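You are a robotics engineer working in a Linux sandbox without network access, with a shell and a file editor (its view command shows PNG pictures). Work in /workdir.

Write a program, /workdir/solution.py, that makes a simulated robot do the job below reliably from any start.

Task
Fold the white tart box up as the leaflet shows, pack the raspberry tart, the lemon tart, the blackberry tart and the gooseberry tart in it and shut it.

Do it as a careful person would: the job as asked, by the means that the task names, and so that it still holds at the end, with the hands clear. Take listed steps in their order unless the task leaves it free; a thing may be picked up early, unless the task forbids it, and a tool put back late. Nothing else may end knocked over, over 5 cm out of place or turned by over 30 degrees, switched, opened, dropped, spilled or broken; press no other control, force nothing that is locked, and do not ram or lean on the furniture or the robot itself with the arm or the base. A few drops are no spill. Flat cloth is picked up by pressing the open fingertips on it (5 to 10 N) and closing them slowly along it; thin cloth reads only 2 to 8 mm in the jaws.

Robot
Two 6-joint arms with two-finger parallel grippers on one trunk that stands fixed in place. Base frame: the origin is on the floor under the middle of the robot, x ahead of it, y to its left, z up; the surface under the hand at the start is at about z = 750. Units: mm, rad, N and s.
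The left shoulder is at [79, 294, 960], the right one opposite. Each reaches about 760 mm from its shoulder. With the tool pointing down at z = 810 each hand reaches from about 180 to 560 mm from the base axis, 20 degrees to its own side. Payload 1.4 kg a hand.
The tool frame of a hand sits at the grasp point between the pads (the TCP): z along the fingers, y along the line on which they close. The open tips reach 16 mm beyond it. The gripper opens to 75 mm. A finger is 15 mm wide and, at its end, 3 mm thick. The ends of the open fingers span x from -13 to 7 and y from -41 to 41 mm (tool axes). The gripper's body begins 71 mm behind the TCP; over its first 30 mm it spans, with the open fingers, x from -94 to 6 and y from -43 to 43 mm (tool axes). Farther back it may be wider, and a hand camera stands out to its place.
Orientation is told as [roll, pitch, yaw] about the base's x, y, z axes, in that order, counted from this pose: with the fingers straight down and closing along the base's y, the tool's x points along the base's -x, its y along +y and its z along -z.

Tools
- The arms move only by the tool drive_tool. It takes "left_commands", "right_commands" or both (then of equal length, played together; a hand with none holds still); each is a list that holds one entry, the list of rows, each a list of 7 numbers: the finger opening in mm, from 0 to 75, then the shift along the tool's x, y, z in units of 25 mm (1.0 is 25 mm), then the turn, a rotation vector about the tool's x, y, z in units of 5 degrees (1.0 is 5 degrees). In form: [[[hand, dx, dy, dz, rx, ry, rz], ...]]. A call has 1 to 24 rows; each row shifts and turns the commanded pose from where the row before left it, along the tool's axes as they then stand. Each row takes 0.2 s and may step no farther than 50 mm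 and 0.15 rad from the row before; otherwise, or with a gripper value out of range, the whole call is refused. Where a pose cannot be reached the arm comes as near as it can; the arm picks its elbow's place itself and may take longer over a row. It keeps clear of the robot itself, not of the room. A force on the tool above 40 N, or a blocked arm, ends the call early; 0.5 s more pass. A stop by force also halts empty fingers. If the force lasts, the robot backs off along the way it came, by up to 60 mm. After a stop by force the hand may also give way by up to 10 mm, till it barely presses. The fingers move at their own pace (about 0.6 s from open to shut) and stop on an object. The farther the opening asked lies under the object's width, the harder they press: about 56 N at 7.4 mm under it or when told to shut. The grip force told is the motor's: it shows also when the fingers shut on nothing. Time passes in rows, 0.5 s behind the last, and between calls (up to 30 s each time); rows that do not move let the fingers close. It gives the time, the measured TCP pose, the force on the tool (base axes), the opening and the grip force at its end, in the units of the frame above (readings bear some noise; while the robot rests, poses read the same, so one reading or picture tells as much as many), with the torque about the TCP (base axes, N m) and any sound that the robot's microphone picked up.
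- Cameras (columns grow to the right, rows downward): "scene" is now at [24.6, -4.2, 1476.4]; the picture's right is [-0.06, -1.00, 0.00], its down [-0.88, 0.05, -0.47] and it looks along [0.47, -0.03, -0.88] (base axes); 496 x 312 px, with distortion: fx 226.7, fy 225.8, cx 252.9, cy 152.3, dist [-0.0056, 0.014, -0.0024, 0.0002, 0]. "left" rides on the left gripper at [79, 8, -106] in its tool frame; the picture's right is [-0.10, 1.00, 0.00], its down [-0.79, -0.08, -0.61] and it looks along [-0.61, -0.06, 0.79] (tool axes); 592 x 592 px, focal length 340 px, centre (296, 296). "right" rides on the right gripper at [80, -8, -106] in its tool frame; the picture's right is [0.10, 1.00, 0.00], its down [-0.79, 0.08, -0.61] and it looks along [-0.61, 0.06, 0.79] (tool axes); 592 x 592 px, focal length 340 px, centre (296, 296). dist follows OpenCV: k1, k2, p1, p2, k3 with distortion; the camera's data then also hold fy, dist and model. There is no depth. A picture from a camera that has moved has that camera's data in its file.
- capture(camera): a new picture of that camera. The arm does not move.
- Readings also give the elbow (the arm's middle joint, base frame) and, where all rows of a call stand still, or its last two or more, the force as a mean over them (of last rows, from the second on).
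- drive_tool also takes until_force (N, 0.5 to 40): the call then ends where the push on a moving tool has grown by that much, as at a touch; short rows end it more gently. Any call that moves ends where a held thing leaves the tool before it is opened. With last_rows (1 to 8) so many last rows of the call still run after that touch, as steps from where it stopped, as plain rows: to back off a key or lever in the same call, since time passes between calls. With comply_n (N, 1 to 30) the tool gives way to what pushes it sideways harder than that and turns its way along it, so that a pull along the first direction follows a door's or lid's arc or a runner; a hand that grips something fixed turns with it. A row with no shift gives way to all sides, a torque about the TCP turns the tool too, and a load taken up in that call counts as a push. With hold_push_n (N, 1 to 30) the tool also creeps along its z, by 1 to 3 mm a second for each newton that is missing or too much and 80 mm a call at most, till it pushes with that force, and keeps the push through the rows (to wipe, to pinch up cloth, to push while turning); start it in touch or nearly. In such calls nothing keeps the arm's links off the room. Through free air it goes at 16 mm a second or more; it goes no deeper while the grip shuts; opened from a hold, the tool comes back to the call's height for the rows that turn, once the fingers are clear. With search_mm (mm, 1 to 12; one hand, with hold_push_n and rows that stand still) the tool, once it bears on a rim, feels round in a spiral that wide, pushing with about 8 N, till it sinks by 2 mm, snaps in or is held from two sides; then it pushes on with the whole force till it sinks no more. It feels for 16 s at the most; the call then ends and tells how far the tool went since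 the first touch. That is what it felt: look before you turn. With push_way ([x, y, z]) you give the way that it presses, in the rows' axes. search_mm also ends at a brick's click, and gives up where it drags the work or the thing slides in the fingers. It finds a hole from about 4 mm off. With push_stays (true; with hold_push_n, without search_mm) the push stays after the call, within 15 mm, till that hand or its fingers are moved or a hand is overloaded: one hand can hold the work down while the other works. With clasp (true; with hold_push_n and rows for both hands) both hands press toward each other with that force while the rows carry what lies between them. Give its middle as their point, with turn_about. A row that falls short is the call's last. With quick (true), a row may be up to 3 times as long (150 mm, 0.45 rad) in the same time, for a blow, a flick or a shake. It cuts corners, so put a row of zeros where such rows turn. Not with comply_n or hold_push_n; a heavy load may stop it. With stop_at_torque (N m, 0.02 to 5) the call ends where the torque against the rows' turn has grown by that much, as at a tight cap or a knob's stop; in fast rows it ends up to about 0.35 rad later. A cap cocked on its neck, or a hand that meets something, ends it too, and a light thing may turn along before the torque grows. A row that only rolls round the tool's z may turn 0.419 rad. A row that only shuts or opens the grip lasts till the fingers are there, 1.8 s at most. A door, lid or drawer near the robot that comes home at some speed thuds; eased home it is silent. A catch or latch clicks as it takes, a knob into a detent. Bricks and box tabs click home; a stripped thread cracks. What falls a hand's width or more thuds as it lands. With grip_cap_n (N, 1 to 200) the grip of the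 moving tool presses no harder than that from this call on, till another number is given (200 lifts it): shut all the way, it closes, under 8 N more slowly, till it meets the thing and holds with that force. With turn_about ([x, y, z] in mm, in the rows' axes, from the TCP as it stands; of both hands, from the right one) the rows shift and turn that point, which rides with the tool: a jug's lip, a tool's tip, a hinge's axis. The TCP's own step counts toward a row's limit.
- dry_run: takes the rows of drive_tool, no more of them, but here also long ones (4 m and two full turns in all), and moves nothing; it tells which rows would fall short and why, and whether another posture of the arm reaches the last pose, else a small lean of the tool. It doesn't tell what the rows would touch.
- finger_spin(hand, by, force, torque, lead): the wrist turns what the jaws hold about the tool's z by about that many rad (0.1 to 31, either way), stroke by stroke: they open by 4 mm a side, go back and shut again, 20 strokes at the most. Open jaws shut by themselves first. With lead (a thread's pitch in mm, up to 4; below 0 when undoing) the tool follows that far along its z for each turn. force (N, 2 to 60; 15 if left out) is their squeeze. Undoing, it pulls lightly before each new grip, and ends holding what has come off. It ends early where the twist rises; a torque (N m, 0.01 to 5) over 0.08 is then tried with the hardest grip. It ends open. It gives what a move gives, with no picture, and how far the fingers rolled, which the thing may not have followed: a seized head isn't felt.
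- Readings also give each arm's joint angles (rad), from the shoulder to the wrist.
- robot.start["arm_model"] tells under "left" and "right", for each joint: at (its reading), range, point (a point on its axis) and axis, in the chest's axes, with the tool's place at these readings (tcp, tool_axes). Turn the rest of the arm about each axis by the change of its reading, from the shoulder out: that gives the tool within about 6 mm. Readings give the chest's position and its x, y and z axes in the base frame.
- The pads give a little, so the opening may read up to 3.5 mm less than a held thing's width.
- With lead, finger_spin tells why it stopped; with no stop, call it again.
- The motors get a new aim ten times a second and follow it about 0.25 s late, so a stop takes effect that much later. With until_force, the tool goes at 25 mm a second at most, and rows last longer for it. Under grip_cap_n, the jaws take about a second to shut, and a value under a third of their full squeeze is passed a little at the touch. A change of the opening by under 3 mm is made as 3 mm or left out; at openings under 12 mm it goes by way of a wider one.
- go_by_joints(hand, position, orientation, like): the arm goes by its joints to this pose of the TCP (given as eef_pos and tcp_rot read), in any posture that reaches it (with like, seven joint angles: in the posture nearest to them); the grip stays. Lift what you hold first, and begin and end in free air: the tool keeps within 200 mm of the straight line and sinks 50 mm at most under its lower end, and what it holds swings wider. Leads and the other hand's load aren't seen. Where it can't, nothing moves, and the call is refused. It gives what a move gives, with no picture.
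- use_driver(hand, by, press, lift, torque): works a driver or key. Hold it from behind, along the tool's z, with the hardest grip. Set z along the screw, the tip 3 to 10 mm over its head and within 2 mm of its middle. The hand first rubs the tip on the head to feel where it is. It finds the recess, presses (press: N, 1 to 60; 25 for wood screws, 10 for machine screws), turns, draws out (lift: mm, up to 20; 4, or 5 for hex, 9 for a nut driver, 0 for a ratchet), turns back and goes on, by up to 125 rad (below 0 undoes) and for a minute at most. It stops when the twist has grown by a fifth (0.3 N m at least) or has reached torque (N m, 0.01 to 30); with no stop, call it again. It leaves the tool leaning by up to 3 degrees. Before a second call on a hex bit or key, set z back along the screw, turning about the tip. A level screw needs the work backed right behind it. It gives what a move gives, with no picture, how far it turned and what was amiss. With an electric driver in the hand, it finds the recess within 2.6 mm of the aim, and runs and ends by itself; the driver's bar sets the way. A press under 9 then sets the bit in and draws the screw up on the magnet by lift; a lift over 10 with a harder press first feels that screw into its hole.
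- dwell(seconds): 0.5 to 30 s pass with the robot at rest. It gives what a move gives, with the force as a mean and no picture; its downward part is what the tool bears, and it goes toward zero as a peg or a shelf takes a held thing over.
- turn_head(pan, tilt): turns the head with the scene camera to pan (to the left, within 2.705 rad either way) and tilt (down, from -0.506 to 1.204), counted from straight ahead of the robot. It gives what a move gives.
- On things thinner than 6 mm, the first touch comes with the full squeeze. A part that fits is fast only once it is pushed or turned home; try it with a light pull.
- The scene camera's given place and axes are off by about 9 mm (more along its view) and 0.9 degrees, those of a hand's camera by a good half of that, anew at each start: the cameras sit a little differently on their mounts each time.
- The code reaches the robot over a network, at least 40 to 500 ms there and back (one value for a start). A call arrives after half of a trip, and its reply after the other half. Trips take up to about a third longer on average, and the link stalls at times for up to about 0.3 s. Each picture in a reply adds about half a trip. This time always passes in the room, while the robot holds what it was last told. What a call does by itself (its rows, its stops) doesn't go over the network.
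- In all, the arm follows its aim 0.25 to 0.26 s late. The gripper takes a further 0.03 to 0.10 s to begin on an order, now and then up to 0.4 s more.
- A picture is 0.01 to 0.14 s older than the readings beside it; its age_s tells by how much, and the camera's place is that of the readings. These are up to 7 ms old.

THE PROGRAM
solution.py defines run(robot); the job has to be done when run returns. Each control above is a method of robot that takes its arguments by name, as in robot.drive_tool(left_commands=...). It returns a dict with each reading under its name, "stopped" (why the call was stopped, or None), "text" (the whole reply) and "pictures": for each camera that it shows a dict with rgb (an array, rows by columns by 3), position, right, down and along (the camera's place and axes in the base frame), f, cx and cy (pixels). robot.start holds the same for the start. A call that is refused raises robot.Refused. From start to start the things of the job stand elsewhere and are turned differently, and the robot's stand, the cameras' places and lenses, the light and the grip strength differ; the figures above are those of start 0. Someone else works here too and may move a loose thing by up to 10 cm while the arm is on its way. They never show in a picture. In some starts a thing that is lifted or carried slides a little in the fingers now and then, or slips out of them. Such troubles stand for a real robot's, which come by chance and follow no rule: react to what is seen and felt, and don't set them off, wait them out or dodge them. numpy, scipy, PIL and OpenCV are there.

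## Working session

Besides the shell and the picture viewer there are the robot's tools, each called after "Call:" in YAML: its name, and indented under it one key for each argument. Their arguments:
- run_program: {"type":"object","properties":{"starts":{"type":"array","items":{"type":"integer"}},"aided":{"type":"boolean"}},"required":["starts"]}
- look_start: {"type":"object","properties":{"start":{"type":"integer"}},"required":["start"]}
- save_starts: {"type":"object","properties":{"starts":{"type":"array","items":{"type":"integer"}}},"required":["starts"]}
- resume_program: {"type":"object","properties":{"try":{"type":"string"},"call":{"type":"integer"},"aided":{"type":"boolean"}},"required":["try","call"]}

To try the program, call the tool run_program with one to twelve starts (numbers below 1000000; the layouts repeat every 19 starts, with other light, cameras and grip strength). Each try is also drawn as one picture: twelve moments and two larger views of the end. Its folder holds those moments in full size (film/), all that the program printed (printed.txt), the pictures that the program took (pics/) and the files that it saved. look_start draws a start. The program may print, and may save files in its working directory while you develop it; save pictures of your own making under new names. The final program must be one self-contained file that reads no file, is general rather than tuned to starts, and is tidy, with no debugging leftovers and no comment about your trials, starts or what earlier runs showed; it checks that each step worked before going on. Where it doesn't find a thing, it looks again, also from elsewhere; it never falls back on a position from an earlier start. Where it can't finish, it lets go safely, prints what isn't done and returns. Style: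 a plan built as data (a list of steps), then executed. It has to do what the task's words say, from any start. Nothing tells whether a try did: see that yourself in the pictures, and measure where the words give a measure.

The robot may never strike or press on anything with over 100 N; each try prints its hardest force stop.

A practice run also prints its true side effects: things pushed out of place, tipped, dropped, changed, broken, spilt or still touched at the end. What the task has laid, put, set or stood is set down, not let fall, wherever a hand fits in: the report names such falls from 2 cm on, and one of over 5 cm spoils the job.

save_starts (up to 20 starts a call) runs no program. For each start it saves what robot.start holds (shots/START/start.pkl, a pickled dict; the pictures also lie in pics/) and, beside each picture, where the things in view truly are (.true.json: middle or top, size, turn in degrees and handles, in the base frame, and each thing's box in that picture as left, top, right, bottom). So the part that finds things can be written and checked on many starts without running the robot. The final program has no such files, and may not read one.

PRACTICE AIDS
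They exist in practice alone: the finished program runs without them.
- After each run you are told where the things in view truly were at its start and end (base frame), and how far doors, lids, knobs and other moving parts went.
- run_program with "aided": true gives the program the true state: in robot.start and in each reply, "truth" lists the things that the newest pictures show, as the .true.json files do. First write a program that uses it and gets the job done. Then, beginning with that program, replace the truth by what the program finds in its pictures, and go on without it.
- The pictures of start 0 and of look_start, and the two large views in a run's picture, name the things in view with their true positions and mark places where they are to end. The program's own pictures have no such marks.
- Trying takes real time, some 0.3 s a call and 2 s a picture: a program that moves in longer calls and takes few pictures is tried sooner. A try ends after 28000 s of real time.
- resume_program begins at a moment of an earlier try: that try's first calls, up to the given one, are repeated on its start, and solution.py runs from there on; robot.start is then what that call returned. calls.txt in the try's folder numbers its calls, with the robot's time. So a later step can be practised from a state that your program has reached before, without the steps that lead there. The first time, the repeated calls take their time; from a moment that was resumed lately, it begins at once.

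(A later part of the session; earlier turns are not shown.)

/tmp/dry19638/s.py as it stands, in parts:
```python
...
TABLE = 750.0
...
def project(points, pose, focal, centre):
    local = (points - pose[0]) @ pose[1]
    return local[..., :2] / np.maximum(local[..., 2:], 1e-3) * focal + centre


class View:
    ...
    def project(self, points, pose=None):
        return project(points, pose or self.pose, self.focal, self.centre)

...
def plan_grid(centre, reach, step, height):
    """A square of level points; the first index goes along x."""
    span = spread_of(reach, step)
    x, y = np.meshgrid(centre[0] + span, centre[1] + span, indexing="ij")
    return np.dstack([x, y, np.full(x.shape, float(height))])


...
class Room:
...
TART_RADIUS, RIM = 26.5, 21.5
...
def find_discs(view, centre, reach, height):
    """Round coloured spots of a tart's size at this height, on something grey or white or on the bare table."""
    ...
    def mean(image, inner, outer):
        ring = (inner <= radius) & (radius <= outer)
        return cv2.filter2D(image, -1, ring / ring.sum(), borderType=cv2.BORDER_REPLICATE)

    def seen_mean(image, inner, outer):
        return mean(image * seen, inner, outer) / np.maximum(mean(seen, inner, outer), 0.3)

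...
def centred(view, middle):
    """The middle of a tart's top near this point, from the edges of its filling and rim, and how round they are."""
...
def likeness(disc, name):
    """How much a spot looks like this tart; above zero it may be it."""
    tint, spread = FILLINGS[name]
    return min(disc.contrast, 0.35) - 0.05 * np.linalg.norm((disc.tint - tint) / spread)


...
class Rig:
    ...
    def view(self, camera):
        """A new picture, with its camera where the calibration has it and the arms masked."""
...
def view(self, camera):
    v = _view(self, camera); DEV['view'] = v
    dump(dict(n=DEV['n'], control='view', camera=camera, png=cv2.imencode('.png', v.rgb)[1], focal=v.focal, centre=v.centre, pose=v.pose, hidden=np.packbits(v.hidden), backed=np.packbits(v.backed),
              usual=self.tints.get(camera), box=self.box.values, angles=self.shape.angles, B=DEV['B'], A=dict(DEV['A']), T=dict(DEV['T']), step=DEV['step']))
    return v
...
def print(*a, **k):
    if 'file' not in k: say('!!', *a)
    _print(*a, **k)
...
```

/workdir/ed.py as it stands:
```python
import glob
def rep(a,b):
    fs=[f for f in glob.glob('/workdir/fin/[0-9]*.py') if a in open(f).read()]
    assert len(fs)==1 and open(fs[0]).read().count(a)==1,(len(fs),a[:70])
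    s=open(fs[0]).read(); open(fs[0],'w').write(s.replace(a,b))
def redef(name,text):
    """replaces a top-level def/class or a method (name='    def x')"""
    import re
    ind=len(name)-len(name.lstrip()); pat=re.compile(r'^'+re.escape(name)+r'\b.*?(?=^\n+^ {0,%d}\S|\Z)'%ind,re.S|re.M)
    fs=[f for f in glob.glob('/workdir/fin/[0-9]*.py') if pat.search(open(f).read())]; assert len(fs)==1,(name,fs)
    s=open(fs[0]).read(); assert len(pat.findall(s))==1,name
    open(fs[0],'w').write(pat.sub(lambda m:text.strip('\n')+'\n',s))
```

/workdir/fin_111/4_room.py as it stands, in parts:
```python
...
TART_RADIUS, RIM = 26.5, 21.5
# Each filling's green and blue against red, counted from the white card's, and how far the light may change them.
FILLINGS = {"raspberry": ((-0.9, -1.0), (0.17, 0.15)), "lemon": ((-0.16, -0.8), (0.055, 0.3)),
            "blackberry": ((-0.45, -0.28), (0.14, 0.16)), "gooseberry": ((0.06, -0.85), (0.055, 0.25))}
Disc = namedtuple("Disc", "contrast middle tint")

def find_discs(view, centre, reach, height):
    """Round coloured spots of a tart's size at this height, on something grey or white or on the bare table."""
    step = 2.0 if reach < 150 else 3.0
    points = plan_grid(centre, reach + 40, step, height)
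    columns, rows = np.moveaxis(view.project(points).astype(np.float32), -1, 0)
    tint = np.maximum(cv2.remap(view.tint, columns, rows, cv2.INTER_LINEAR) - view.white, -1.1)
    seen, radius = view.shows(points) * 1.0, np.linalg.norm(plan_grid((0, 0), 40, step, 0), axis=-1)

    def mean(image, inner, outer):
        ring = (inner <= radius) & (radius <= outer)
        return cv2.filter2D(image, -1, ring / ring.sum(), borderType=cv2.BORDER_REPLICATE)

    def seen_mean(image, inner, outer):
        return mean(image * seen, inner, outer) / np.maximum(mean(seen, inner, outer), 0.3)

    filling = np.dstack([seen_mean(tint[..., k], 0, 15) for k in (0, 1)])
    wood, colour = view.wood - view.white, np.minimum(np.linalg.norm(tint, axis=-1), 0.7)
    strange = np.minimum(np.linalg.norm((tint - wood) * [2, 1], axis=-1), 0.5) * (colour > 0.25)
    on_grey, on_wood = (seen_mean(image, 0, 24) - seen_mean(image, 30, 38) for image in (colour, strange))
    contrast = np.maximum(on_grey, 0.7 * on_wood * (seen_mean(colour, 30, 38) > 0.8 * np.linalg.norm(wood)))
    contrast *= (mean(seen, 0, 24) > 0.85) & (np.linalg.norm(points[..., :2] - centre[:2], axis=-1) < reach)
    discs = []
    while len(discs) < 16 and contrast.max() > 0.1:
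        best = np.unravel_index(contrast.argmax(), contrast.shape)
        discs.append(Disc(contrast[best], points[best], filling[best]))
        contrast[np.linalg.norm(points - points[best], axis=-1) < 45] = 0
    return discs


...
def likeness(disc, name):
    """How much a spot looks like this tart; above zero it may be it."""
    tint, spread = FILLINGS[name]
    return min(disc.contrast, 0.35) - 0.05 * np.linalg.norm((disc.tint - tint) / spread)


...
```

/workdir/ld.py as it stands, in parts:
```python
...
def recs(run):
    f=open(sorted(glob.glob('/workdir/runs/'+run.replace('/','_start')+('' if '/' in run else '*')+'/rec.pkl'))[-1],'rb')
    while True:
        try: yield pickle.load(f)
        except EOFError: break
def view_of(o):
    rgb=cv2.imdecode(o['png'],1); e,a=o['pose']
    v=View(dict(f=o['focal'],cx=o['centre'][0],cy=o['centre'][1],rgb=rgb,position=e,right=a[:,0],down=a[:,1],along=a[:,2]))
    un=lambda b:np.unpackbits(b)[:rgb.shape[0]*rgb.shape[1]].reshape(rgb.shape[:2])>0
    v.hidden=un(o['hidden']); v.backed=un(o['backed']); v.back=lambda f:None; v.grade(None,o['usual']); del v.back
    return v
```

```bash
cd /workdir; sed -n 482,842p fin/8_steps.py; cat fin/9_plan.py
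```

```text
# ---------------------------------------------------------------- the tarts

SLOTS = {"raspberry": (34, -36), "lemon": (-34, -36), "blackberry": (34, 32), "gooseberry": (-34, 32)}
TART_LEANS = (0, 10, 20, 28, 36)
TART_GRIP, TART_JAWS = 2.5, 43  # The jaws stop at this force, and in any case at this opening.
OVER_WALL, SHUTTING_PLACE = 67, (410, -130, 0)


def at_tart(middle, yaw, lean, width):
    """The fingers on both sides of a tart's rim."""
    rotation = attitude(yaw, lean)
    return Pose(np.r_[middle[:2], RIM] + rotation @ [3, 0, 10], rotation, width)


def tart_options(rig, middle, others, width):
    """Ways to stand round a tart, clear of the card and of the other tarts; the details are the leans."""
    choices = list(product(range(0, 360, 15), TART_LEANS))
    poses = [at_tart(middle, yaw, lean, width) for yaw, lean in choices]
    balls = np.array([pose.balls() for pose in poses])
    gaps = np.minimum(rig.shape.gap(balls + [0, 0, 5, 0]), rig.shape.gap(balls + [0, 0, 25, 0]))
    for other in others:
        beside_it = np.maximum(np.linalg.norm(balls[..., :2] - other[:2], axis=-1) - TART_RADIUS, 0)
        gaps = np.minimum(gaps, (np.hypot(beside_it, np.maximum(balls[..., 2] - RIM - 2, 0)) - balls[..., 3]).min(-1))
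    return [Option(hand, max(0, 9 - gap) + lean / 10, [pose.but(shift=OVER_WALL * EZ), pose], lean)
            for (_, lean), pose, gap in zip(choices, poses, gaps) for hand in HANDS if gap > -1]


def pick_options(rig, name):
    """Ways to take a tart where it is, each with all that speaks against it."""
    tarts = {other: rig.box.local(middle) for other, middle in rig.all_tarts().items()}
    middle = tarts.pop(name)
    options = tart_options(rig, middle, tarts.values(), 74) or tart_options(rig, middle, tarts.values(), 62)
    if not options:
        raise Trouble(f"there is no room round the {name} tart")
    outward = middle - rig.box.local(rig.sheet)
    outward /= np.linalg.norm(outward[:2])
    high = rig.comfort([rig.box], [option._replace(poses=option.poses[:1]) for option in options], 5)[0]
    comfort = np.minimum(high, rig.comfort([rig.box], options, -30)[0])
    return [option._replace(cost=option.cost + AT_EASE - min(room, AT_EASE)
                            + 6 * abs(np.prod(outward @ option.poses[1].rotation @ [[0, 1], [1, 0], [0, 0]])))
            for option, room in zip(options, comfort)]


def place_options(rig, name, picks):
    """Ways to set a tart in its place, each burdened with the best way to take it with that hand and lean."""
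    others = [rig.packed.get(other, np.r_[SLOTS[other], RIM]) for other in SLOTS
              if other in rig.packed or list(SLOTS).index(other) < list(SLOTS).index(name)]
    shifts = plan_grid((0, 0), 8, 2, RIM).reshape(-1, 3)
    spots = shifts + np.r_[SLOTS[name], 0]
    crowding = sum(np.maximum(0, 66 - np.linalg.norm(spots - other, axis=1)) ** 2 for other in others)
    spot = spots[(crowding + 0.4 * (shifts ** 2).sum(1)).argmin()]
    burden = {(option.hand, option.detail): option.cost for option in sorted(picks, key=lambda option: -option.cost)}
    return [option._replace(cost=option.cost + burden[option.hand, option.detail])
            for option in tart_options(rig, spot, others, 62) if burden.get((option.hand, option.detail), np.inf) < 30]


def route(pick, place):
    """The way of a tart: low over the table, and just over the wall near the box."""
    poses = [pick.toward(place, share) for share in np.linspace(0, 1, 12)]
    return [pose.but(width=TART_JAWS, shift=EZ * np.interp(np.abs(pose.tip[:2]).max(), (140, 180), (OVER_WALL, 34)))
            for pose in poses]


def best_route(rig, name):
    picks = pick_options(rig, name)
    places = place_options(rig, name, picks)
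    if not places:
        raise Trouble(f"the {name} tart is out of reach")
    options = []
    for i in np.argsort(-rig.worth([rig.box], places)[0])[:12]:
        place = places[i]
        alike = sorted((pick for pick in picks if (pick.hand, pick.detail) == (place.hand, place.detail)),
                       key=lambda pick: pick.cost)[:8]
        for pick in alike:
            way = route(pick.poses[1], place.poses[1])
            turning = np.linalg.norm(rotvec(way[0].rotation.T @ way[-1].rotation))
            gap = rig.shape.gap(np.array([pose.but(width=55).balls() for pose in way])).min()
            options.append(Option(place.hand, place.cost + pick.cost - alike[0].cost + turning + 2 * max(0, 12 - gap),
                                  way + place.poses[1:], (pick.poses[1], place.poses[1])))
    return options[rig.worth([rig.box], options, -20)[0].argmax()]


def spot_tarts(rig, hand, near):
    """The tarts that a hand's camera sees about this point, in the box frame as that hand has it."""
    view, offset, discs = rig.view(hand), rig.arms[hand].offset, []
    for disc in find_discs(view, rig.box.world(near) - offset, 130, TABLE + RIM - offset[2]):
        middle, roundness = centred(view, disc.middle)
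        if roundness > 0.35:
            discs.append(disc._replace(middle=middle + offset))
    return {name: rig.box.local(middle) for name, middle in name_tarts(discs, rig.all_tarts()).items()}


def follow_tart(rig, hand, name):
    """Looks at a tart from above; says how far it is from where it was thought to be."""
    middle = rig.box.local(rig.tarts[name])
    seen = spot_tarts(rig, hand, middle).get(name)
    if seen is None:
        raise Trouble(f"the {name} tart is not where it should be")
    rig.tarts[name] = rig.box.world(seen)
    if np.abs(seen[:2] - SLOTS[name]).max() < 12:
        rig.packed[name] = seen
    return (seen - middle) * [1, 1, 0]


def holds_tart(rig, hand):
    return rig.width(hand) < 55 and (rig.width(hand) > TART_JAWS + 1.5 or rig.reply[hand + "_gripper_force"] > 1)


def make_ready(rig):
    """Slides the box to where the tarts can be set in and, if one place serves for both, the lid be shut."""
    find_tarts(rig, rig.survey())
    demands = [place_options(rig, name, pick_options(rig, name)) for name in FILLINGS if name not in rig.packed]
    demands = [options for options in demands if options]
    place = best_place(rig, demands + lid_demands(rig), SHUTTING_PLACE, 0.03, BASE)
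    if min(rig.worth([place], options).max() for options in demands) < 5:
        place = best_place(rig, demands, SHUTTING_PLACE, 0.02, BASE)
    bring(rig, place)


def pack(rig, name):
    """Takes a tart gently by its rim and sets it in its place in the box."""
    rig.tarts[name] = rig.all_tarts()[name]
    rig.packed.pop(name, None)
    find_tarts(rig, rig.survey())
    rig.inspect({})
    hand, _, _, (pick, place) = best_route(rig, name)
    rig.park(OTHER[hand])
    rig.travel(hand, pick.but(shift=(OVER_WALL + 15) * EZ))
    for height, most in ((50, 25), (24, 12)):
        shift = follow_tart(rig, hand, name)
        if name in rig.packed:
            return
        if np.linalg.norm(shift) > most:
            raise Trouble(f"the {name} tart has moved")
        pick = pick.but(shift=shift)
        rig.go(hand, pick.but(shift=height * EZ), speed=10, rest=1)
    rig.settle(hand, within=3)
    rig.go(hand, pick, speed=6, rest=1)
    rig.go(hand, pick.but(width=pick.width - 6), rest=1, cap=TART_GRIP)
    rig.go(hand, pick.but(width=TART_JAWS), rest=14)
    if not holds_tart(rig, hand):
        raise Trouble(f"the {name} tart is not in the jaws")
    carry_tart(rig, hand, name, pick, place)
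    follow_tart(rig, hand, name)
    if name not in rig.packed:
        raise Trouble(f"the {name} tart is not in its place")


def carry_tart(rig, hand, name, pick, place):
    """Takes the tart in the jaws to the box; if that goes wrong while it is still held, it is put back."""
    arm, way, box = rig.arms[hand], route(pick, place), rig.box
    arm.holding = True
    try:
        rig.go(hand, way[0], speed=7)
        rig.go(hand, *way, speed=16, spin=5, rest=1)
        if not rig.glance(hand):
            rig.go(hand, way[-1].but(shift=55 * EZ), speed=12, rest=1)
            rig.sight(hand, 110, 25)
            rig.go(hand, way[-1].but(shift=55 * EZ), way[-1], speed=12)
        set_down(rig, hand, place)
    except Trouble:
        rig.pause(2)
        if arm.holding and holds_tart(rig, hand):
            way = [pose.seen_from(rig.box, box) for pose in way]
            reached = np.argmin([np.linalg.norm(pose.tip - rig.goal(hand).tip) for pose in way])
            rig.go(hand, *way[reached::-1], speed=16, spin=5)
            set_down(rig, hand, pick.seen_from(rig.box, box))
        raise
    finally:
        rig.tarts[name] = rig.box.world(np.r_[rig.goal(hand).tip[:2], RIM])


def set_down(rig, hand, pose):
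    """Lowers the tart in the jaws to this pose, lets it go and rises."""
    held = pose.but(width=TART_JAWS)
    rig.go(hand, held.but(shift=(rig.goal(hand).tip[2] - pose.tip[2]) * EZ), held.but(shift=30 * EZ), speed=8, rest=1)
    rig.settle(hand, within=4)
    rig.go(hand, held.but(shift=8 * EZ), speed=6)
    rig.arms[hand].holding = False
    rig.go(hand, held, speed=3, rest=2)
    rig.go(hand, pose.but(width=62), rest=8)
    rig.go(hand, pose.but(width=62, shift=(OVER_WALL + 15) * EZ), speed=10, rest=1, cap=200)


def check_tarts(rig):
    """Looks into the box once more; a tart that is not seen in its place is seen to."""
    rig.inspect({})
    lookouts = [Option(hand, lean / 10, [at_tart(np.zeros(2), yaw, lean, 75).but(shift=130 * EZ)])
                for hand, yaw, lean in product(HANDS, range(0, 360, 30), TART_LEANS)]
    hand, _, (pose,), _ = choose(rig, [option for option in lookouts if rig.shape.gap(option.poses[0].balls()) > 25])
    rig.park(OTHER[hand])
    rig.travel(hand, pose)
    seen = spot_tarts(rig, hand, np.zeros(3))
    for name in FILLINGS:
        if name not in seen or np.abs(seen[name][:2] - SLOTS[name]).max() > 20:
            pack(rig, name)


# ---------------------------------------------------------------- the lid


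def slanted(slope, sideways, yaw):
    """A hand whose fingers point down and by slope toward the box's front."""
    return about(EX, slope) @ about(EY, -sideways) @ attitude(yaw)


def lid_options(rig):
    """Ways for a finger tip to raise the lid from behind and bring it over until the wings are between the sides."""
    wall, lid = rig.shape["back wall"], max(rig.shape["lid"], 0)
    rows = [(wall - 8, 0, 152, 0), (wall + 10, 3, 160, 0.1), (65, 8, 160, 0.3), (90, 12, 152, 0.5), (91, 30, 135, 0.6),
            (91, 48, 115, 0.7), (91, 62, 106, 0.8)]
    stages = [rig.shape.but({"back wall": np.clip(back, wall - 8, 91), "lid": max(over, lid)}) for back, over, _, _ in rows]
    options = []
    for yaw, first, middle, sideways in product(range(0, 360, 45), (60, 70), (30, 45), (0, 25, 40)):
        slopes = np.interp([row[3] for row in rows], (0, 0.5, 1), (first, middle, 30))
        poses = [Pose(stage.point("lid", (-25 * row[3], PANELS["lid"].hinge[1] - row[2], -2)), slanted(slope, sideways, yaw))
                 for stage, row, slope in zip(stages, rows, slopes)]
        gap = min(stage.gap(pose.but(shift=-4 * stage.places["lid"][0][:, 2]).balls()) for stage, pose in zip(stages, poses))
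        if gap > -4:
            options.append(Option("right", (70 - first + 45 - middle) / 10, [poses[0].back(50)] + poses))
    return options


def stop_options(rig, hand, spot, slopes, way_in, lids):
    """Ways to stand two finger tips against a wall from outside, clear of the lid at these angles."""
    options, stages = [], [rig.shape.but({"back wall": 90, "lid": lid, "flap": 55}) for lid in lids]
    for slope, yaw in product(slopes, (90, 270)):
        pose = Pose(spot, slanted(slope, 0, yaw), 50)
        gap = min(stage.gap(pose.balls()[8:]) for stage in stages)
        if gap > 8:
            options.append(Option(hand, max(0, 20 - gap) / 2, [pose.but(shift=shift) for shift in way_in] + [pose]))
    return options


def tuck_options(rig):
    """Ways for one finger to land on the flap and fold it behind the front wall, and for the other to take the lid down."""
    rest = min(rig.shape["flap"], 70)
    stages = (90, 62, rest), (87, 73, rest), (90, 71, 76), (90, 72, 90), (90, 72, 104), (90, 80, 97)
    spots = [with_lid(rig.shape, *angles).point("flap", PANELS["flap"].hinge * [0, 1, 0] - 24 * EY) for angles in stages]
    spots = [spots[0] + 25 * EZ, *spots, (0, 80, 57), (0, 95, 57), (0, 98, 100)]
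    rows = list(zip(spots, [-30] * 7 + [-12, 3, 0], [60] * 8 + [74] * 2, (0, 0, 0, 1.5, 3, 4, 3, 2, 0, 0)))
    return [Option("left", abs(sideways) / 5,
                   [Pose(spot - about(EX, slope) @ EY * width / 2, slanted(slope, sideways, yaw), width, -push * EY)
                    for spot, slope, width, push in rows])
            for sideways, yaw in product((-30, -15, 0, 15, 30, 45), (0, 180))]


def lid_demands(rig):
    return [lid_options(rig), tuck_options(rig),
            stop_options(rig, "left", (0, 96, 34), (-57, -54, -45, -38), [(0, 15, 30), (0, 8, 0)], (48, 55, 62)),
            stop_options(rig, "right", (0, -97, 38), (25, 35, 45), [(0, -35, 30), (0, -28, 0)], (78,))]


def with_lid(shape, *angles):
    return shape.but(dict(zip((*HINGES, "flap"), angles)))


def see_lid(rig):
    """Finds how the lid stands: roughly with the head's camera, then from nearby. No tart shows through a lid."""
    def doubt_lid():
        back, lid = (rig.shape[hinge] for hinge in HINGES)
        rig.other_shapes = [with_lid(rig.shape, min(back + more, 90), min(lid + more, 92)) for more in (-12, 12)]

    def merit(fit):
        lid = view.silhouette(fit.box, fit.shape, fit.pose, ["lid"])
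        return fit.support() + votes[view.bright_part(fit.box, fit.shape, fit.pose)].sum() - 5 * (fillings & lid).sum()

    doubt_lid()
    rig.park(*HANDS)
    view, loose = rig.view("scene"), min(rig.shape["flap"], 58)
    fillings, votes = opened(view.tone < -0.5, 4), 0.4 * view.votes()
    states = [(*angles, loose) for angles in product((31, 45), (0, 17, 34, 51, 68))]
    guesses = [with_lid(rig.shape, *state) for state in states + [(68, 45, loose), (86, 45, loose), (86, 68, loose), (87, 83, 100), (88, 92, 92)]]
    box = max((align(view, rig.box, guess, 130, 25) for guess in guesses), key=merit).box
    fit = max((Fit(view, box, guess, [8, 8, 3], dict.fromkeys(HINGES, 5.0)).refine(20, 14, 9, 6, 4, 3) for guess in guesses),
              key=merit)
    rig.box, rig.shape = fit.box, fit.shape
    doubt_lid()
    rig.inspect({name: (rig.shape[name] - 16, min(rig.shape[name] + 16, 96)) for name in HINGES})
    rig.other_shapes = []


def lower_lid(rig):
    """Brings the lid over with one hand while the other keeps the box from sliding, and guides the flap in."""
    lids, tucks, fronts, backs = demands = lid_demands(rig)
    if min(rig.worth([rig.box], options).max() for options in demands) < 5:
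        arrange(rig, demands, SHUTTING_PLACE, 0.06, BASE)
    tuck = choose(rig, tucks)
    lid = choose(rig, beside(rig, lids, tuck._replace(poses=tuck.poses[:3]), slice(-1, None)))
    front, back = choose(rig, beside(rig, fronts, lid)), choose(rig, beside(rig, backs, tuck))
    rig.park("right")
    rig.travel("left", front.poses[0])
    rig.expect_box("left")
    rig.go("left", *front.poses, speed=6, rest=1)
    if rig.lag("left") > 12:
        raise Trouble("the front wall is not where it should be")
    rig.travel("right", lid.poses[0])
    try:
        raise_lid(rig, lid.poses)
        rig.go("left", front.poses[-1].but(shift=(0, 45, 20)))
        rig.travel("left", tuck.poses[0], -1)
        rig.glance("left")
        rig.go("left", tuck.poses[0], rest=1)
        rig.settle("left", (1, 1, 1))
        rig.go("left", *tuck.poses[1:3], speed=6, rest=2)
        if rig.lag("left") > 14:
            rig.go("left", tuck.poses[0].but(shift=(0, 50, 0)), speed=12)
            raise Trouble("the flap is not where it should be")
    except Trouble:
        reached = np.argmin([np.linalg.norm(pose.tip - rig.goal("right").tip) for pose in lid.poses])
        rig.go("right", *lid.poses[reached::-1], speed=12, spin=5)
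        rig.shape = with_lid(rig.shape, 43, 25)
        raise
    rig.shape = with_lid(rig.shape, 87, 73)
    rig.go("right", lid.poses[-1].but(shift=(0, -30, 30)))
    rig.travel("right", back.poses[0], -1)
    rig.go("right", *back.poses[1:], speed=8)
    rig.go("left", *tuck.poses[3:5], speed=3, rest=2)
    rig.shape = with_lid(rig.shape, 90, 72, 90)
    rig.glance("left", 10, 3)
    rig.go("left", tuck.poses[5], speed=3, rest=1)
    rig.settle("left", (0, 1, 1))
    rig.go("left", *tuck.poses[6:9], speed=3, spin=3, rest=8)
    rig.go("right", *back.poses[::-1], speed=8)
    rig.go("left", tuck.poses[9], speed=6)
    rig.shape = with_lid(rig.shape, 88, 92, 92)


def raise_lid(rig, poses):
    """Pushes the lid up and over with the right hand, and feels whether a wing catches."""
    for part in (poses[1:-3], *([pose] for pose in poses[-3:])):
        rig.go("right", *part, speed=8, spin=4, rest=2)
        if rig.lag("right") > 13:
            raise Trouble("a wing has caught on the box")
    rig.shape = with_lid(rig.shape, 90, max(62, rig.shape["lid"]))


def press_lid(rig):
    """Presses the lid down level with a finger tip."""
    spots = [Pose((0, 58, 51), slanted(slope, sideways, yaw))
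             for slope, sideways, yaw in product((0, -20), (0, 20, 40), range(0, 360, 45))]
    hand, _, (above, level), _ = choose(rig, [Option(hand, 30 * (1 + spot.rotation[2, 2]), [spot.but(shift=60 * EZ), spot])
                                              for spot in spots for hand in HANDS])
    rig.park(OTHER[hand])
    rig.travel(hand, above)
    rig.go(hand, level, speed=5, rest=2)
    rig.go(hand, level.but(push=-4 * EZ), rest=12)
    rig.go(hand, level.but(shift=14 * EZ), speed=5)
    rig.go(hand, above)
    rig.shape = with_lid(rig.shape, 88, 92, 92)


def shut_lid(rig):
    """Shuts the lid from wherever it stands, and looks whether it has stayed shut."""
    for action in (lower_lid, press_lid)[rig.shape["flap"] >= 80:]:
        action(rig)
        see_lid(rig)
        if rig.shape["flap"] < 80:
            raise Trouble("the flap is not inside the front wall")
    if sum(rig.shape[hinge] for hinge in HINGES) < 177 - rig.attempt:
        raise Trouble("the lid does not lie level")
# ---------------------------------------------------------------- the plan

# wanted: the least angles that creases must keep for the step to count; moved: the creases that it may leave anywhere;
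# look: how to see what a failed attempt has left, if the usual way does not serve.
Step = namedtuple("Step", "name action arguments wanted moved look", defaults=[(), {}, (), None])
EARS = ("far front ear", "far back ear", "near back ear", "near front ear")
PLAN = [
    Step("find the blank and the tarts", find_things),
    Step("learn the arms' errors", calibrate),
    Step("stand one side up", stand_sides, (1,), moved=SIDES),
    Step("stand the other side up", stand_sides, (2,), moved=SIDES),
    Step("turn the four ears in", fold_ears, (EARS,), dict.fromkeys(EARS, 60)),
    Step("raise the front wall", tip_box, ("front wall", 78, 96, 35, (390, -275, 5)), {"front wall": 24}),
    Step("lock the inner wall", hem, moved=("front wall", "wall top", "inner wall")),
    Step("raise the back wall", raise_back_wall, (), {"back wall": 18}),
    *(Step(f"start the {name}", start_wing, (name,), {name: 48}) for name in WINGS),
    *(Step(f"press the {name} in", press_wing, (name,), {name: 92}, HINGES) for name in WINGS),
    Step("fold the flap in", fold_flap, ("flap", 96, SHUTTING_PLACE), {"flap": 44}),
    Step("set the box ready", make_ready),
    *(Step(f"pack the {name} tart", pack, (name,)) for name in FILLINGS),
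    Step("see that all four are in", check_tarts),
    Step("shut the lid", shut_lid, look=see_lid),
]


def let_go(rig):
    """Opens the hands where they are and draws them back into free air."""
    for hand, arm in rig.arms.items():
        arm.holding = False
        if not rig.is_parked(hand):
            with suppress(Trouble):
                pose = rig.where(hand)
                wide = pose.but(width=min(max(pose.width + 14, 60), 75))
                rig.go(hand, pose.but(width=pose.width + 14), wide, rest=3, cap=200)
                rig.go(hand, wide.back(45), wide.back(45).but(shift=25 * EZ), speed=10)


def recover(rig, step):
    """Lets go and looks how things stand; says whether that has become clear."""
    let_go(rig)
    names = [name for name in (*step.wanted, *step.moved) if name not in SIDES + EARS or rig.shape[name] < 77]
    unsure = {name: (-22 if name in EARS else 0, 102) for name in names}
    with suppress(Trouble):
        if step.look:
            step.look(rig)
        elif rig.tints:
            rig.survey(unsure)
            rig.inspect(unsure, 20, 6)
        return True
    return False


def carry_out(rig, step):
    """Tries a step until it is seen to have worked; says whether it has."""
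    for attempt in range(5):
        rig.attempt = attempt
        try:
            step.action(rig, *step.arguments)
        except Trouble as trouble:
            print(f"{step.name}: {trouble}")
            if not (recover(rig, step) and step.wanted):
                continue
        if all(rig.shape[name] >= least - 2 * attempt for name, least in step.wanted.items()):
            return True
    return False


def run(robot):
    rig = Rig(robot)
    for i, step in enumerate(PLAN):
        if not carry_out(rig, step):
            let_go(rig)
            print("Not done:", "; ".join(rest.name for rest in PLAN[i:]))
            break
    else:
        print("The box is folded, packed and shut.")
    with suppress(Trouble):
        rig.park(*HANDS)
```

```bash
cd /workdir; cp -r fin fin_113; python3 - <<'E'
from ed import *
rep('''# Each filling's green and blue against red, counted from the white card's, and how far the light may change them.
FILLINGS = {"raspberry": ((-0.9, -1.0), (0.17, 0.15)), "lemon": ((-0.16, -0.8), (0.055, 0.3)),
            "blackberry": ((-0.45, -0.28), (0.14, 0.16)), "gooseberry": ((0.06, -0.85), (0.055, 0.25))}
Disc = namedtuple("Disc", "contrast middle tint")''','''# Each filling's green and blue against red, counted from the white card's, and its darkness; how far they may vary.
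FILLINGS = {"raspberry": ((-0.9, -1.0, 0.1), (0.17, 0.15, 0.2)), "lemon": ((-0.16, -0.8, 0), (0.055, 0.3, 0.2)),
            "blackberry": ((-0.45, -0.28, 0.55), (0.14, 0.16, 0.15)), "gooseberry": ((0.06, -0.85, 0.1), (0.055, 0.25, 0.2))}
Disc = namedtuple("Disc", "contrast middle tint")''')
rep('''    filling = np.dstack([seen_mean(tint[..., k], 0, 15) for k in (0, 1)])
''','''    light = np.log(cv2.remap(view.rgb, columns, rows, cv2.INTER_LINEAR).max(2) + 10.0)
    darkness = np.clip(seen_mean(light, 30, 38) - seen_mean(light, 0, 19), -0.1, 0.6)
    filling = np.dstack([seen_mean(tint[..., 0], 0, 15), seen_mean(tint[..., 1], 0, 15), darkness])
''')
rep('''    contrast = np.maximum(on_grey, 0.7 * on_wood * (seen_mean(colour, 30, 38) > 0.8 * np.linalg.norm(wood)))
''','''    on_grey += np.clip(0.3 * darkness, 0, 4 * np.maximum(on_grey, 0) + 0.08)
    contrast = np.maximum(on_grey, 0.7 * on_wood * (seen_mean(colour, 30, 38) > 0.8 * np.linalg.norm(wood)))
''')
rep('''    """How much a spot looks like this tart; above zero it may be it."""
    tint, spread = FILLINGS[name]
    return min(disc.contrast, 0.35) - 0.05 * np.linalg.norm((disc.tint - tint) / spread)''','''    """How much a spot looks like this tart, whose colour may be faded by glare; above zero it may be it."""
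    tint, spread = np.array(FILLINGS[name])
    return min(disc.contrast, 0.35) - 0.05 * min(np.linalg.norm((disc.tint - tint * [share, share, 1]) / spread) + 1.5 * (1 - share)
                                                 for share in np.linspace(0.3, 1, 8))''')
E
cat > t_tint.py <<'E'
from ld import *
import os
for d in sorted(glob.glob('runs/11[0-3]_start*')):
    run=d.split('/')[1].replace('_start','/')
    try: R=[o for o in recs(run) if o['control']=='view' and o['camera']=='scene' and o['step']<=1 and len(o['T'])>=4]
    except Exception as e: continue
    for o in R[-1:]:
        v=view_of(o); out=[]
        discs=find_discs(v,np.array([420,0]),450,TABLE+RIM); used=[]
        for n in FILLINGS:
            if n not in o['T']: out.append('-'); continue
            p=np.array(o['T'][n]['centre']); k=min(discs,key=lambda d:np.linalg.norm(d.middle[:2]-p[:2])); used.append(id(k))
            out.append(f"d{np.linalg.norm(k.middle[:2]-p[:2]):.0f} c{k.contrast:.2f} {k.tint[0]:.2f},{k.tint[1]:.2f},{k.tint[2]:.2f} L{likeness(k,n):.2f}/{max(likeness(k,m) for m in FILLINGS if m!=n):.2f}")
        print(run,' | '.join(out),'false',[round(float(max(likeness(k,n) for k in discs if id(k) not in used)),2) for n in FILLINGS])
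E
python3 t_tint.py
```

```text
111/0 d8 c0.51 -0.80,-0.91,-0.02 L0.31/0.05 | d12 c0.31 -0.12,-0.39,-0.10 L0.24/0.18 | d9 c0.51 -0.38,-0.24,0.51 L0.33/0.19 | d10 c0.51 0.05,-0.85,0.04 L0.33/0.18 false [0.09, 0.15, 0.02, 0.11]
111/1 d14 c0.46 -0.99,-1.06,-0.10 L0.29/-0.03 | d10 c0.41 -0.16,-0.65,-0.10 L0.31/0.20 | d13 c0.44 -0.50,-0.24,0.38 L0.29/0.21 | d8 c0.49 0.06,-0.93,0.00 L0.32/0.16 false [0.09, 0.14, -0.04, 0.17]
111/2 d4 c0.38 -0.93,-1.04,-0.10 L0.30/-0.01 | d5 c0.38 -0.15,-0.69,-0.10 L0.32/0.19 | d14 c0.34 -0.49,-0.38,0.24 L0.23/0.25 | d10 c0.44 0.04,-0.99,-0.06 L0.30/0.17 false [0.12, 0.17, 0.03, 0.09]
111/5 d21 c0.40 -1.00,-1.07,-0.10 L0.29/-0.03 | d27 c0.28 -0.14,-0.51,-0.10 L0.23/0.14 | d17 c0.36 -0.56,-0.23,0.29 L0.25/0.21 | d20 c0.45 0.04,-0.95,-0.07 L0.30/0.17 false [0.11, 0.19, 0.06, 0.17]
113/10 d4 c0.48 -0.96,-1.03,-0.10 L0.30/-0.02 | d5 c0.38 -0.14,-0.56,-0.10 L0.31/0.21 | d3 c0.56 -0.43,-0.20,0.60 L0.32/0.16 | d4 c0.47 0.06,-0.86,0.05 L0.34/0.17 false [0.19, 0.31, 0.09, 0.24]
113/11 d8 c0.57 -1.03,-1.08,0.04 L0.30/-0.01 | d9 c0.42 -0.16,-0.59,-0.10 L0.31/0.21 | d9 c0.48 -0.66,-0.28,0.39 L0.26/0.19 | d7 c0.38 0.06,-0.94,-0.10 L0.30/0.16 false [0.1, 0.14, 0.06, 0.16]
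113/12 d13 c0.48 -0.87,-0.97,-0.07 L0.31/0.02 | d14 c0.28 -0.13,-0.41,-0.09 L0.22/0.15 | d12 c0.37 -0.45,-0.24,0.34 L0.28/0.22 | d11 c0.43 0.05,-0.82,-0.03 L0.32/0.17 false [0.06, 0.14, -0.02, 0.13]
113/13 d15 c0.51 -1.00,-1.07,-0.09 L0.29/-0.03 | d16 c0.42 -0.16,-0.72,-0.10 L0.32/0.19 | d19 c0.63 -0.65,-0.29,0.60 L0.28/0.16 | d19 c0.49 0.06,-1.04,0.06 L0.31/0.15 false [0.1, 0.15, 0.01, 0.12]
113/15 d10 c0.57 -0.44,-0.60,0.04 L0.29/0.15 | d10 c0.36 -0.01,-0.40,-0.04 L0.25/0.26 | d11 c0.33 -0.22,-0.22,0.28 L0.21/0.22 | d12 c0.43 0.01,-0.65,-0.05 L0.28/0.22 false [0.06, 0.19, -0.04, 0.12]
113/16 d5 c0.54 -0.97,-1.08,0.04 L0.31/-0.00 | d2 c0.39 -0.15,-0.65,-0.10 L0.31/0.20 | d8 c0.43 -0.52,-0.33,0.33 L0.27/0.23 | d2 c0.36 0.02,-0.98,-0.10 L0.28/0.19 false [0.1, 0.14, 0.2, 0.15]
113/17 d18 c0.44 -1.01,-1.09,-0.10 L0.28/-0.04 | d14 c0.39 -0.17,-0.66,-0.10 L0.31/0.20 | d16 c0.33 -0.63,-0.40,0.33 L0.23/0.21 | d14 c0.26 0.05,-1.05,-0.10 L0.20/0.07 false [0.19, 0.28, 0.13, 0.29]
113/18 d13 c0.51 -0.32,-0.35,0.04 L0.28/0.18 | d13 c0.25 -0.10,-0.30,-0.03 L0.19/0.14 | d83 c0.23 0.05,-0.39,0.03 L-0.02/0.16 | d9 c0.23 0.05,-0.39,0.03 L0.16/0.08 false [0.11, 0.18, 0.11, 0.21]
113/4 d20 c0.34 -0.95,-1.09,-0.10 L0.28/-0.04 | d23 c0.36 -0.17,-0.93,-0.10 L0.32/0.16 | d9 c0.33 -0.51,-0.41,0.19 L0.20/0.25 | d15 c0.41 0.06,-1.06,-0.10 L0.28/0.15 false [0.11, 0.18, 0.04, 0.16]
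113/6 d10 c0.60 -0.77,-0.91,0.08 L0.33/0.07 | d10 c0.40 -0.13,-0.47,-0.10 L0.30/0.22 | d8 c0.46 -0.40,-0.31,0.56 L0.33/0.19 | d8 c0.52 0.05,-0.90,0.16 L0.33/0.17 false [0.14, 0.22, 0.08, 0.18]
113/7 d8 c0.55 -0.82,-0.92,-0.05 L0.30/0.04 | d6 c0.40 -0.14,-0.50,-0.09 L0.30/0.22 | d8 c0.55 -0.36,-0.23,0.53 L0.33/0.19 | d7 c0.60 0.05,-0.89,0.21 L0.32/0.16 false [0.1, 0.16, -0.02, 0.15]
113/8 d12 c0.48 -0.98,-1.04,-0.01 L0.31/-0.01 | d9 c0.27 -0.13,-0.48,-0.10 L0.21/0.13 | d9 c0.40 -0.65,-0.31,0.38 L0.26/0.20 | d7 c0.29 -0.01,-0.89,-0.10 L0.21/0.16 false [0.1, 0.12, 0.07, 0.09]
```

```bash
cd /workdir; cat > t_a.py <<'E'
from ld import *
for run,ns in (('113/18',(32,)),('113/15',(34,)),('113/4',(35,)),('111/2',(34,))):
  for o in recs(run):
    if o['control']=='view' and o['camera']=='scene' and o['n'] in ns:
        v=view_of(o); c=np.array(o['T']['blackberry']['centre']); m,r=centred(v,np.r_[c[:2],TABLE+RIM])
        pts=plan_grid(m,44,1,TABLE+RIM); cols,rows=np.moveaxis(v.project(pts).astype(np.float32),-1,0)
        im=cv2.remap(v.rgb,cols,rows,cv2.INTER_LINEAR).astype(float); t=cv2.remap(v.tint,cols,rows,cv2.INTER_LINEAR)-v.white; rad=np.linalg.norm(pts-m,axis=-1)
        print(run,(m-c).round(),round(r,2),[round(centred(v,np.r_[o['T'][n]['centre'][:2],TABLE+RIM])[1],2) for n in FILLINGS])
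        for a in range(0,40,5):
            k=(rad>=a)&(rad<a+5); print('  ',a,im[k].mean(0).round().tolist(),t[k].mean(0).round(2).tolist(),np.median(np.log(im[k]).mean(1)).round(2))
E
python3 t_a.py; for i in 4 6 7 8; do echo "--- $i"; cat dry/$i.txt; done
```

```text
113/18 [-8. -7.  8.] 0.47 [np.float64(0.62), np.float64(0.4), np.float64(0.47), np.float64(0.33)]
   0 [198.0, 156.0, 136.0] [-0.15000000596046448, -0.18000000715255737] 5.1
   5 [169.0, 134.0, 128.0] [-0.14000000059604645, -0.10000000149011612] 4.95
   10 [170.0, 139.0, 139.0] [-0.12999999523162842, -0.05000000074505806] 4.91
   15 [169.0, 136.0, 129.0] [-0.12999999523162842, -0.10000000149011612] 4.93
   20 [199.0, 167.0, 151.0] [-0.07999999821186066, -0.09000000357627869] 5.14
   25 [228.0, 210.0, 198.0] [-0.0, 0.009999999776482582] 5.37
   30 [225.0, 215.0, 207.0] [0.029999999329447746, 0.07000000029802322] 5.39
   35 [218.0, 207.0, 198.0] [0.029999999329447746, 0.05000000074505806] 5.38
113/15 [  4. -11.   8.] 0.5 [np.float64(0.66), np.float64(0.44), np.float64(0.5), np.float64(0.38)]
   0 [230.0, 198.0, 161.0] [-0.1599999964237213, -0.30000001192092896] 5.3
   5 [185.0, 147.0, 135.0] [-0.20999999344348907, -0.25] 4.99
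   10 [184.0, 150.0, 151.0] [-0.20999999344348907, -0.18000000715255737] 4.97
   15 [193.0, 159.0, 146.0] [-0.18000000715255737, -0.23000000417232513] 5.07
   20 [233.0, 208.0, 177.0] [-0.10000000149011612, -0.20999999344348907] 5.33
   25 [251.0, 247.0, 231.0] [-0.019999999552965164, -0.05999999865889549] 5.51
   30 [249.0, 248.0, 243.0] [-0.0, 0.0] 5.53
   35 [248.0, 246.0, 238.0] [-0.009999999776482582, -0.009999999776482582] 5.54
113/4 [-15.  -3.   8.] 0.55 [np.float64(0.6), np.float64(0.46), np.float64(0.55), np.float64(0.43)]
   0 [126.0, 81.0, 74.0] [-0.38999998569488525, -0.3100000023841858] 4.48
   5 [108.0, 63.0, 64.0] [-0.46000000834465027, -0.30000001192092896] 4.16
   10 [93.0, 50.0, 52.0] [-0.5099999904632568, -0.36000001430511475] 3.93
   15 [104.0, 62.0, 53.0] [-0.44999998807907104, -0.4300000071525574] 4.06
   20 [121.0, 84.0, 59.0] [-0.28999999165534973, -0.46000000834465027] 4.45
   25 [121.0, 92.0, 62.0] [-0.1899999976158142, -0.4300000071525574] 4.51
   30 [113.0, 93.0, 66.0] [-0.12999999523162842, -0.33000001311302185] 4.52
   35 [111.0, 94.0, 71.0] [-0.09000000357627869, -0.25] 4.53
111/2 [ 6. -5.  8.] 0.51 [np.float64(0.56), np.float64(0.37), np.float64(0.51), np.float64(0.49)]
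   0 [175.0, 118.0, 101.0] [-0.28999999165534973, -0.2800000011920929] 4.85
   5 [137.0, 82.0, 80.0] [-0.3799999952316284, -0.27000001072883606] 4.55
   10 [121.0, 68.0, 72.0] [-0.5, -0.3100000023841858] 4.09
   15 [139.0, 85.0, 74.0] [-0.4099999964237213, -0.38999998569488525] 4.34
   20 [171.0, 119.0, 88.0] [-0.25, -0.38999998569488525] 4.81
   25 [168.0, 126.0, 91.0] [-0.17000000178813934, -0.33000001311302185] 4.87
   30 [157.0, 126.0, 97.0] [-0.10999999940395355, -0.23999999463558197] 4.86
   35 [155.0, 127.0, 101.0] [-0.09000000357627869, -0.1899999976158142] 4.86
--- 4
4 * choose right comfort-27 cost0 far front ear al8 lean90 f-1.0
4 * choose right comfort-2 cost0 near back ear al8 lean90 f1.0
4 ! tight right arms217 joints17.5 body344 things1 at[100,-135,87]
4 ! tight right arms209 joints18.6 body332 things3 at[100,-126,32]
4 ! travel share left 0.63
9 ! travel share right 0.48
10 * choose right comfort5 cost2 at[-79,-188,132]
14 * best_route left comfort4 cost5 at[35,-36,11]
15 * best_route left comfort4 cost1 at[-36,-38,12]
16 * best_route left comfort4 cost2 at[36,34,12]
17 * best_route left comfort4 cost1 at[-37,34,12]
19 ! tight right arms419 joints19.5 body133 things-3 at[-21,-322,89]
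19 !! The box is folded, packed and shut.
 cpu 73
--- 6
4 * choose right comfort-45 cost0 far front ear al8 lean90 f-1.0
4 * choose right comfort-38 cost0 near back ear al8 lean90 f1.0
6 * choose right comfort79 cost12 at[0,-45,3]
10 * choose right comfort3 cost1 at[-79,-193,135]
10 ! tight right arms442 joints1.4 body178 things158 at[-79,-193,135]
13 * best_place [425,-180,0]->[350,-155,8] worth[18,19,16,16,15,17,13,20] space-5 7s
14 * best_route right comfort4 cost2 at[36,-39,12]
16 * best_route left comfort4 cost4 at[34,32,11]
19 ! travel share right 0.13
19 !! shut the lid: there is no clear way for the right hand
19 !! CRASH File "/tmp/dry19510/s.py", line 2415, in run
19 if not carry_out(rig, step):
19 ~~~~~~~~~^^^^^^^^^^^
19 File "/tmp/dry19510/s.py", line 2517, in carry_out
19 return _carry_out(rig, step)
19 File "/tmp/dry19510/s.py", line 2405, in carry_out
19 if not (recover(rig, step) and step.wanted):
19 ~~~~~~~^^^^^^^^^^^
19 File "/tmp/dry19510/s.py", line 2522, in recover
19 return _recover(rig, step)
19 File "/tmp/dry19510/s.py", line 2389, in recover
19 step.look(rig)
19 ~~~~~~~~~^^^^^
19 File "/tmp/dry19510/s.py", line 2251, in see_lid
19 view, loose = rig.view("scene"), min(rig.shape["flap"], 58)
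19 ~~~~~~~~^^^^^^^^^
19 File "/tmp/dry19510/s.py", line 2470, in view
19 v = _view(self, camera); DEV['view'] = v
19 File "/tmp/dry19510/s.py", line 1193, in view
19 view = View(self.reply["pictures"][camera])
19 ~~~~~~~~~~^^^^^^^^^^^^
 cpu 76
--- 7
4 * choose right comfort-43 cost0 far front ear al8 lean90 f-1.0
4 * choose right comfort-26 cost0 near back ear al8 lean90 f1.0
10 * choose right comfort-2 cost3 at[-79,-193,135]
10 ! tight right arms411 joints0.1 body163 things138 at[-79,-193,135]
12 ! travel share right 0.49
14 * best_route right comfort4 cost2 at[35,-37,11]
15 * best_route left comfort4 cost5 at[-34,-36,11]
16 * best_route right comfort4 cost2 at[31,34,12]
17 * best_route left comfort4 cost4 at[-34,32,11]
19 !! The box is folded, packed and shut.
 cpu 62
--- 8
3 ! travel share right 0.67
4 * choose right comfort-55 cost0 far front ear al8 lean90 f-1.0
4 * choose right comfort-57 cost0 near back ear al8 lean90 f1.0
4 * choose right comfort-18 cost0 near front ear al-8 lean-90 f-1.0
4 ! tight left arms260 joints12.3 body81 things5 at[-55,174,20]
4 ! tight left arms265 joints12.3 body80 things3 at[-55,174,4]
10 * choose right comfort-11 cost3 at[-79,-193,135]
10 ! tight right arms322 joints-5.9 body163 things90 at[-79,-193,135]
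14 * best_route left comfort4 cost7 at[36,-38,12]
15 * best_route left comfort4 cost5 at[-34,-36,11]
16 * best_route left comfort4 cost6 at[35,30,11]
19 !! The box is folded, packed and shut.
 cpu 83
```

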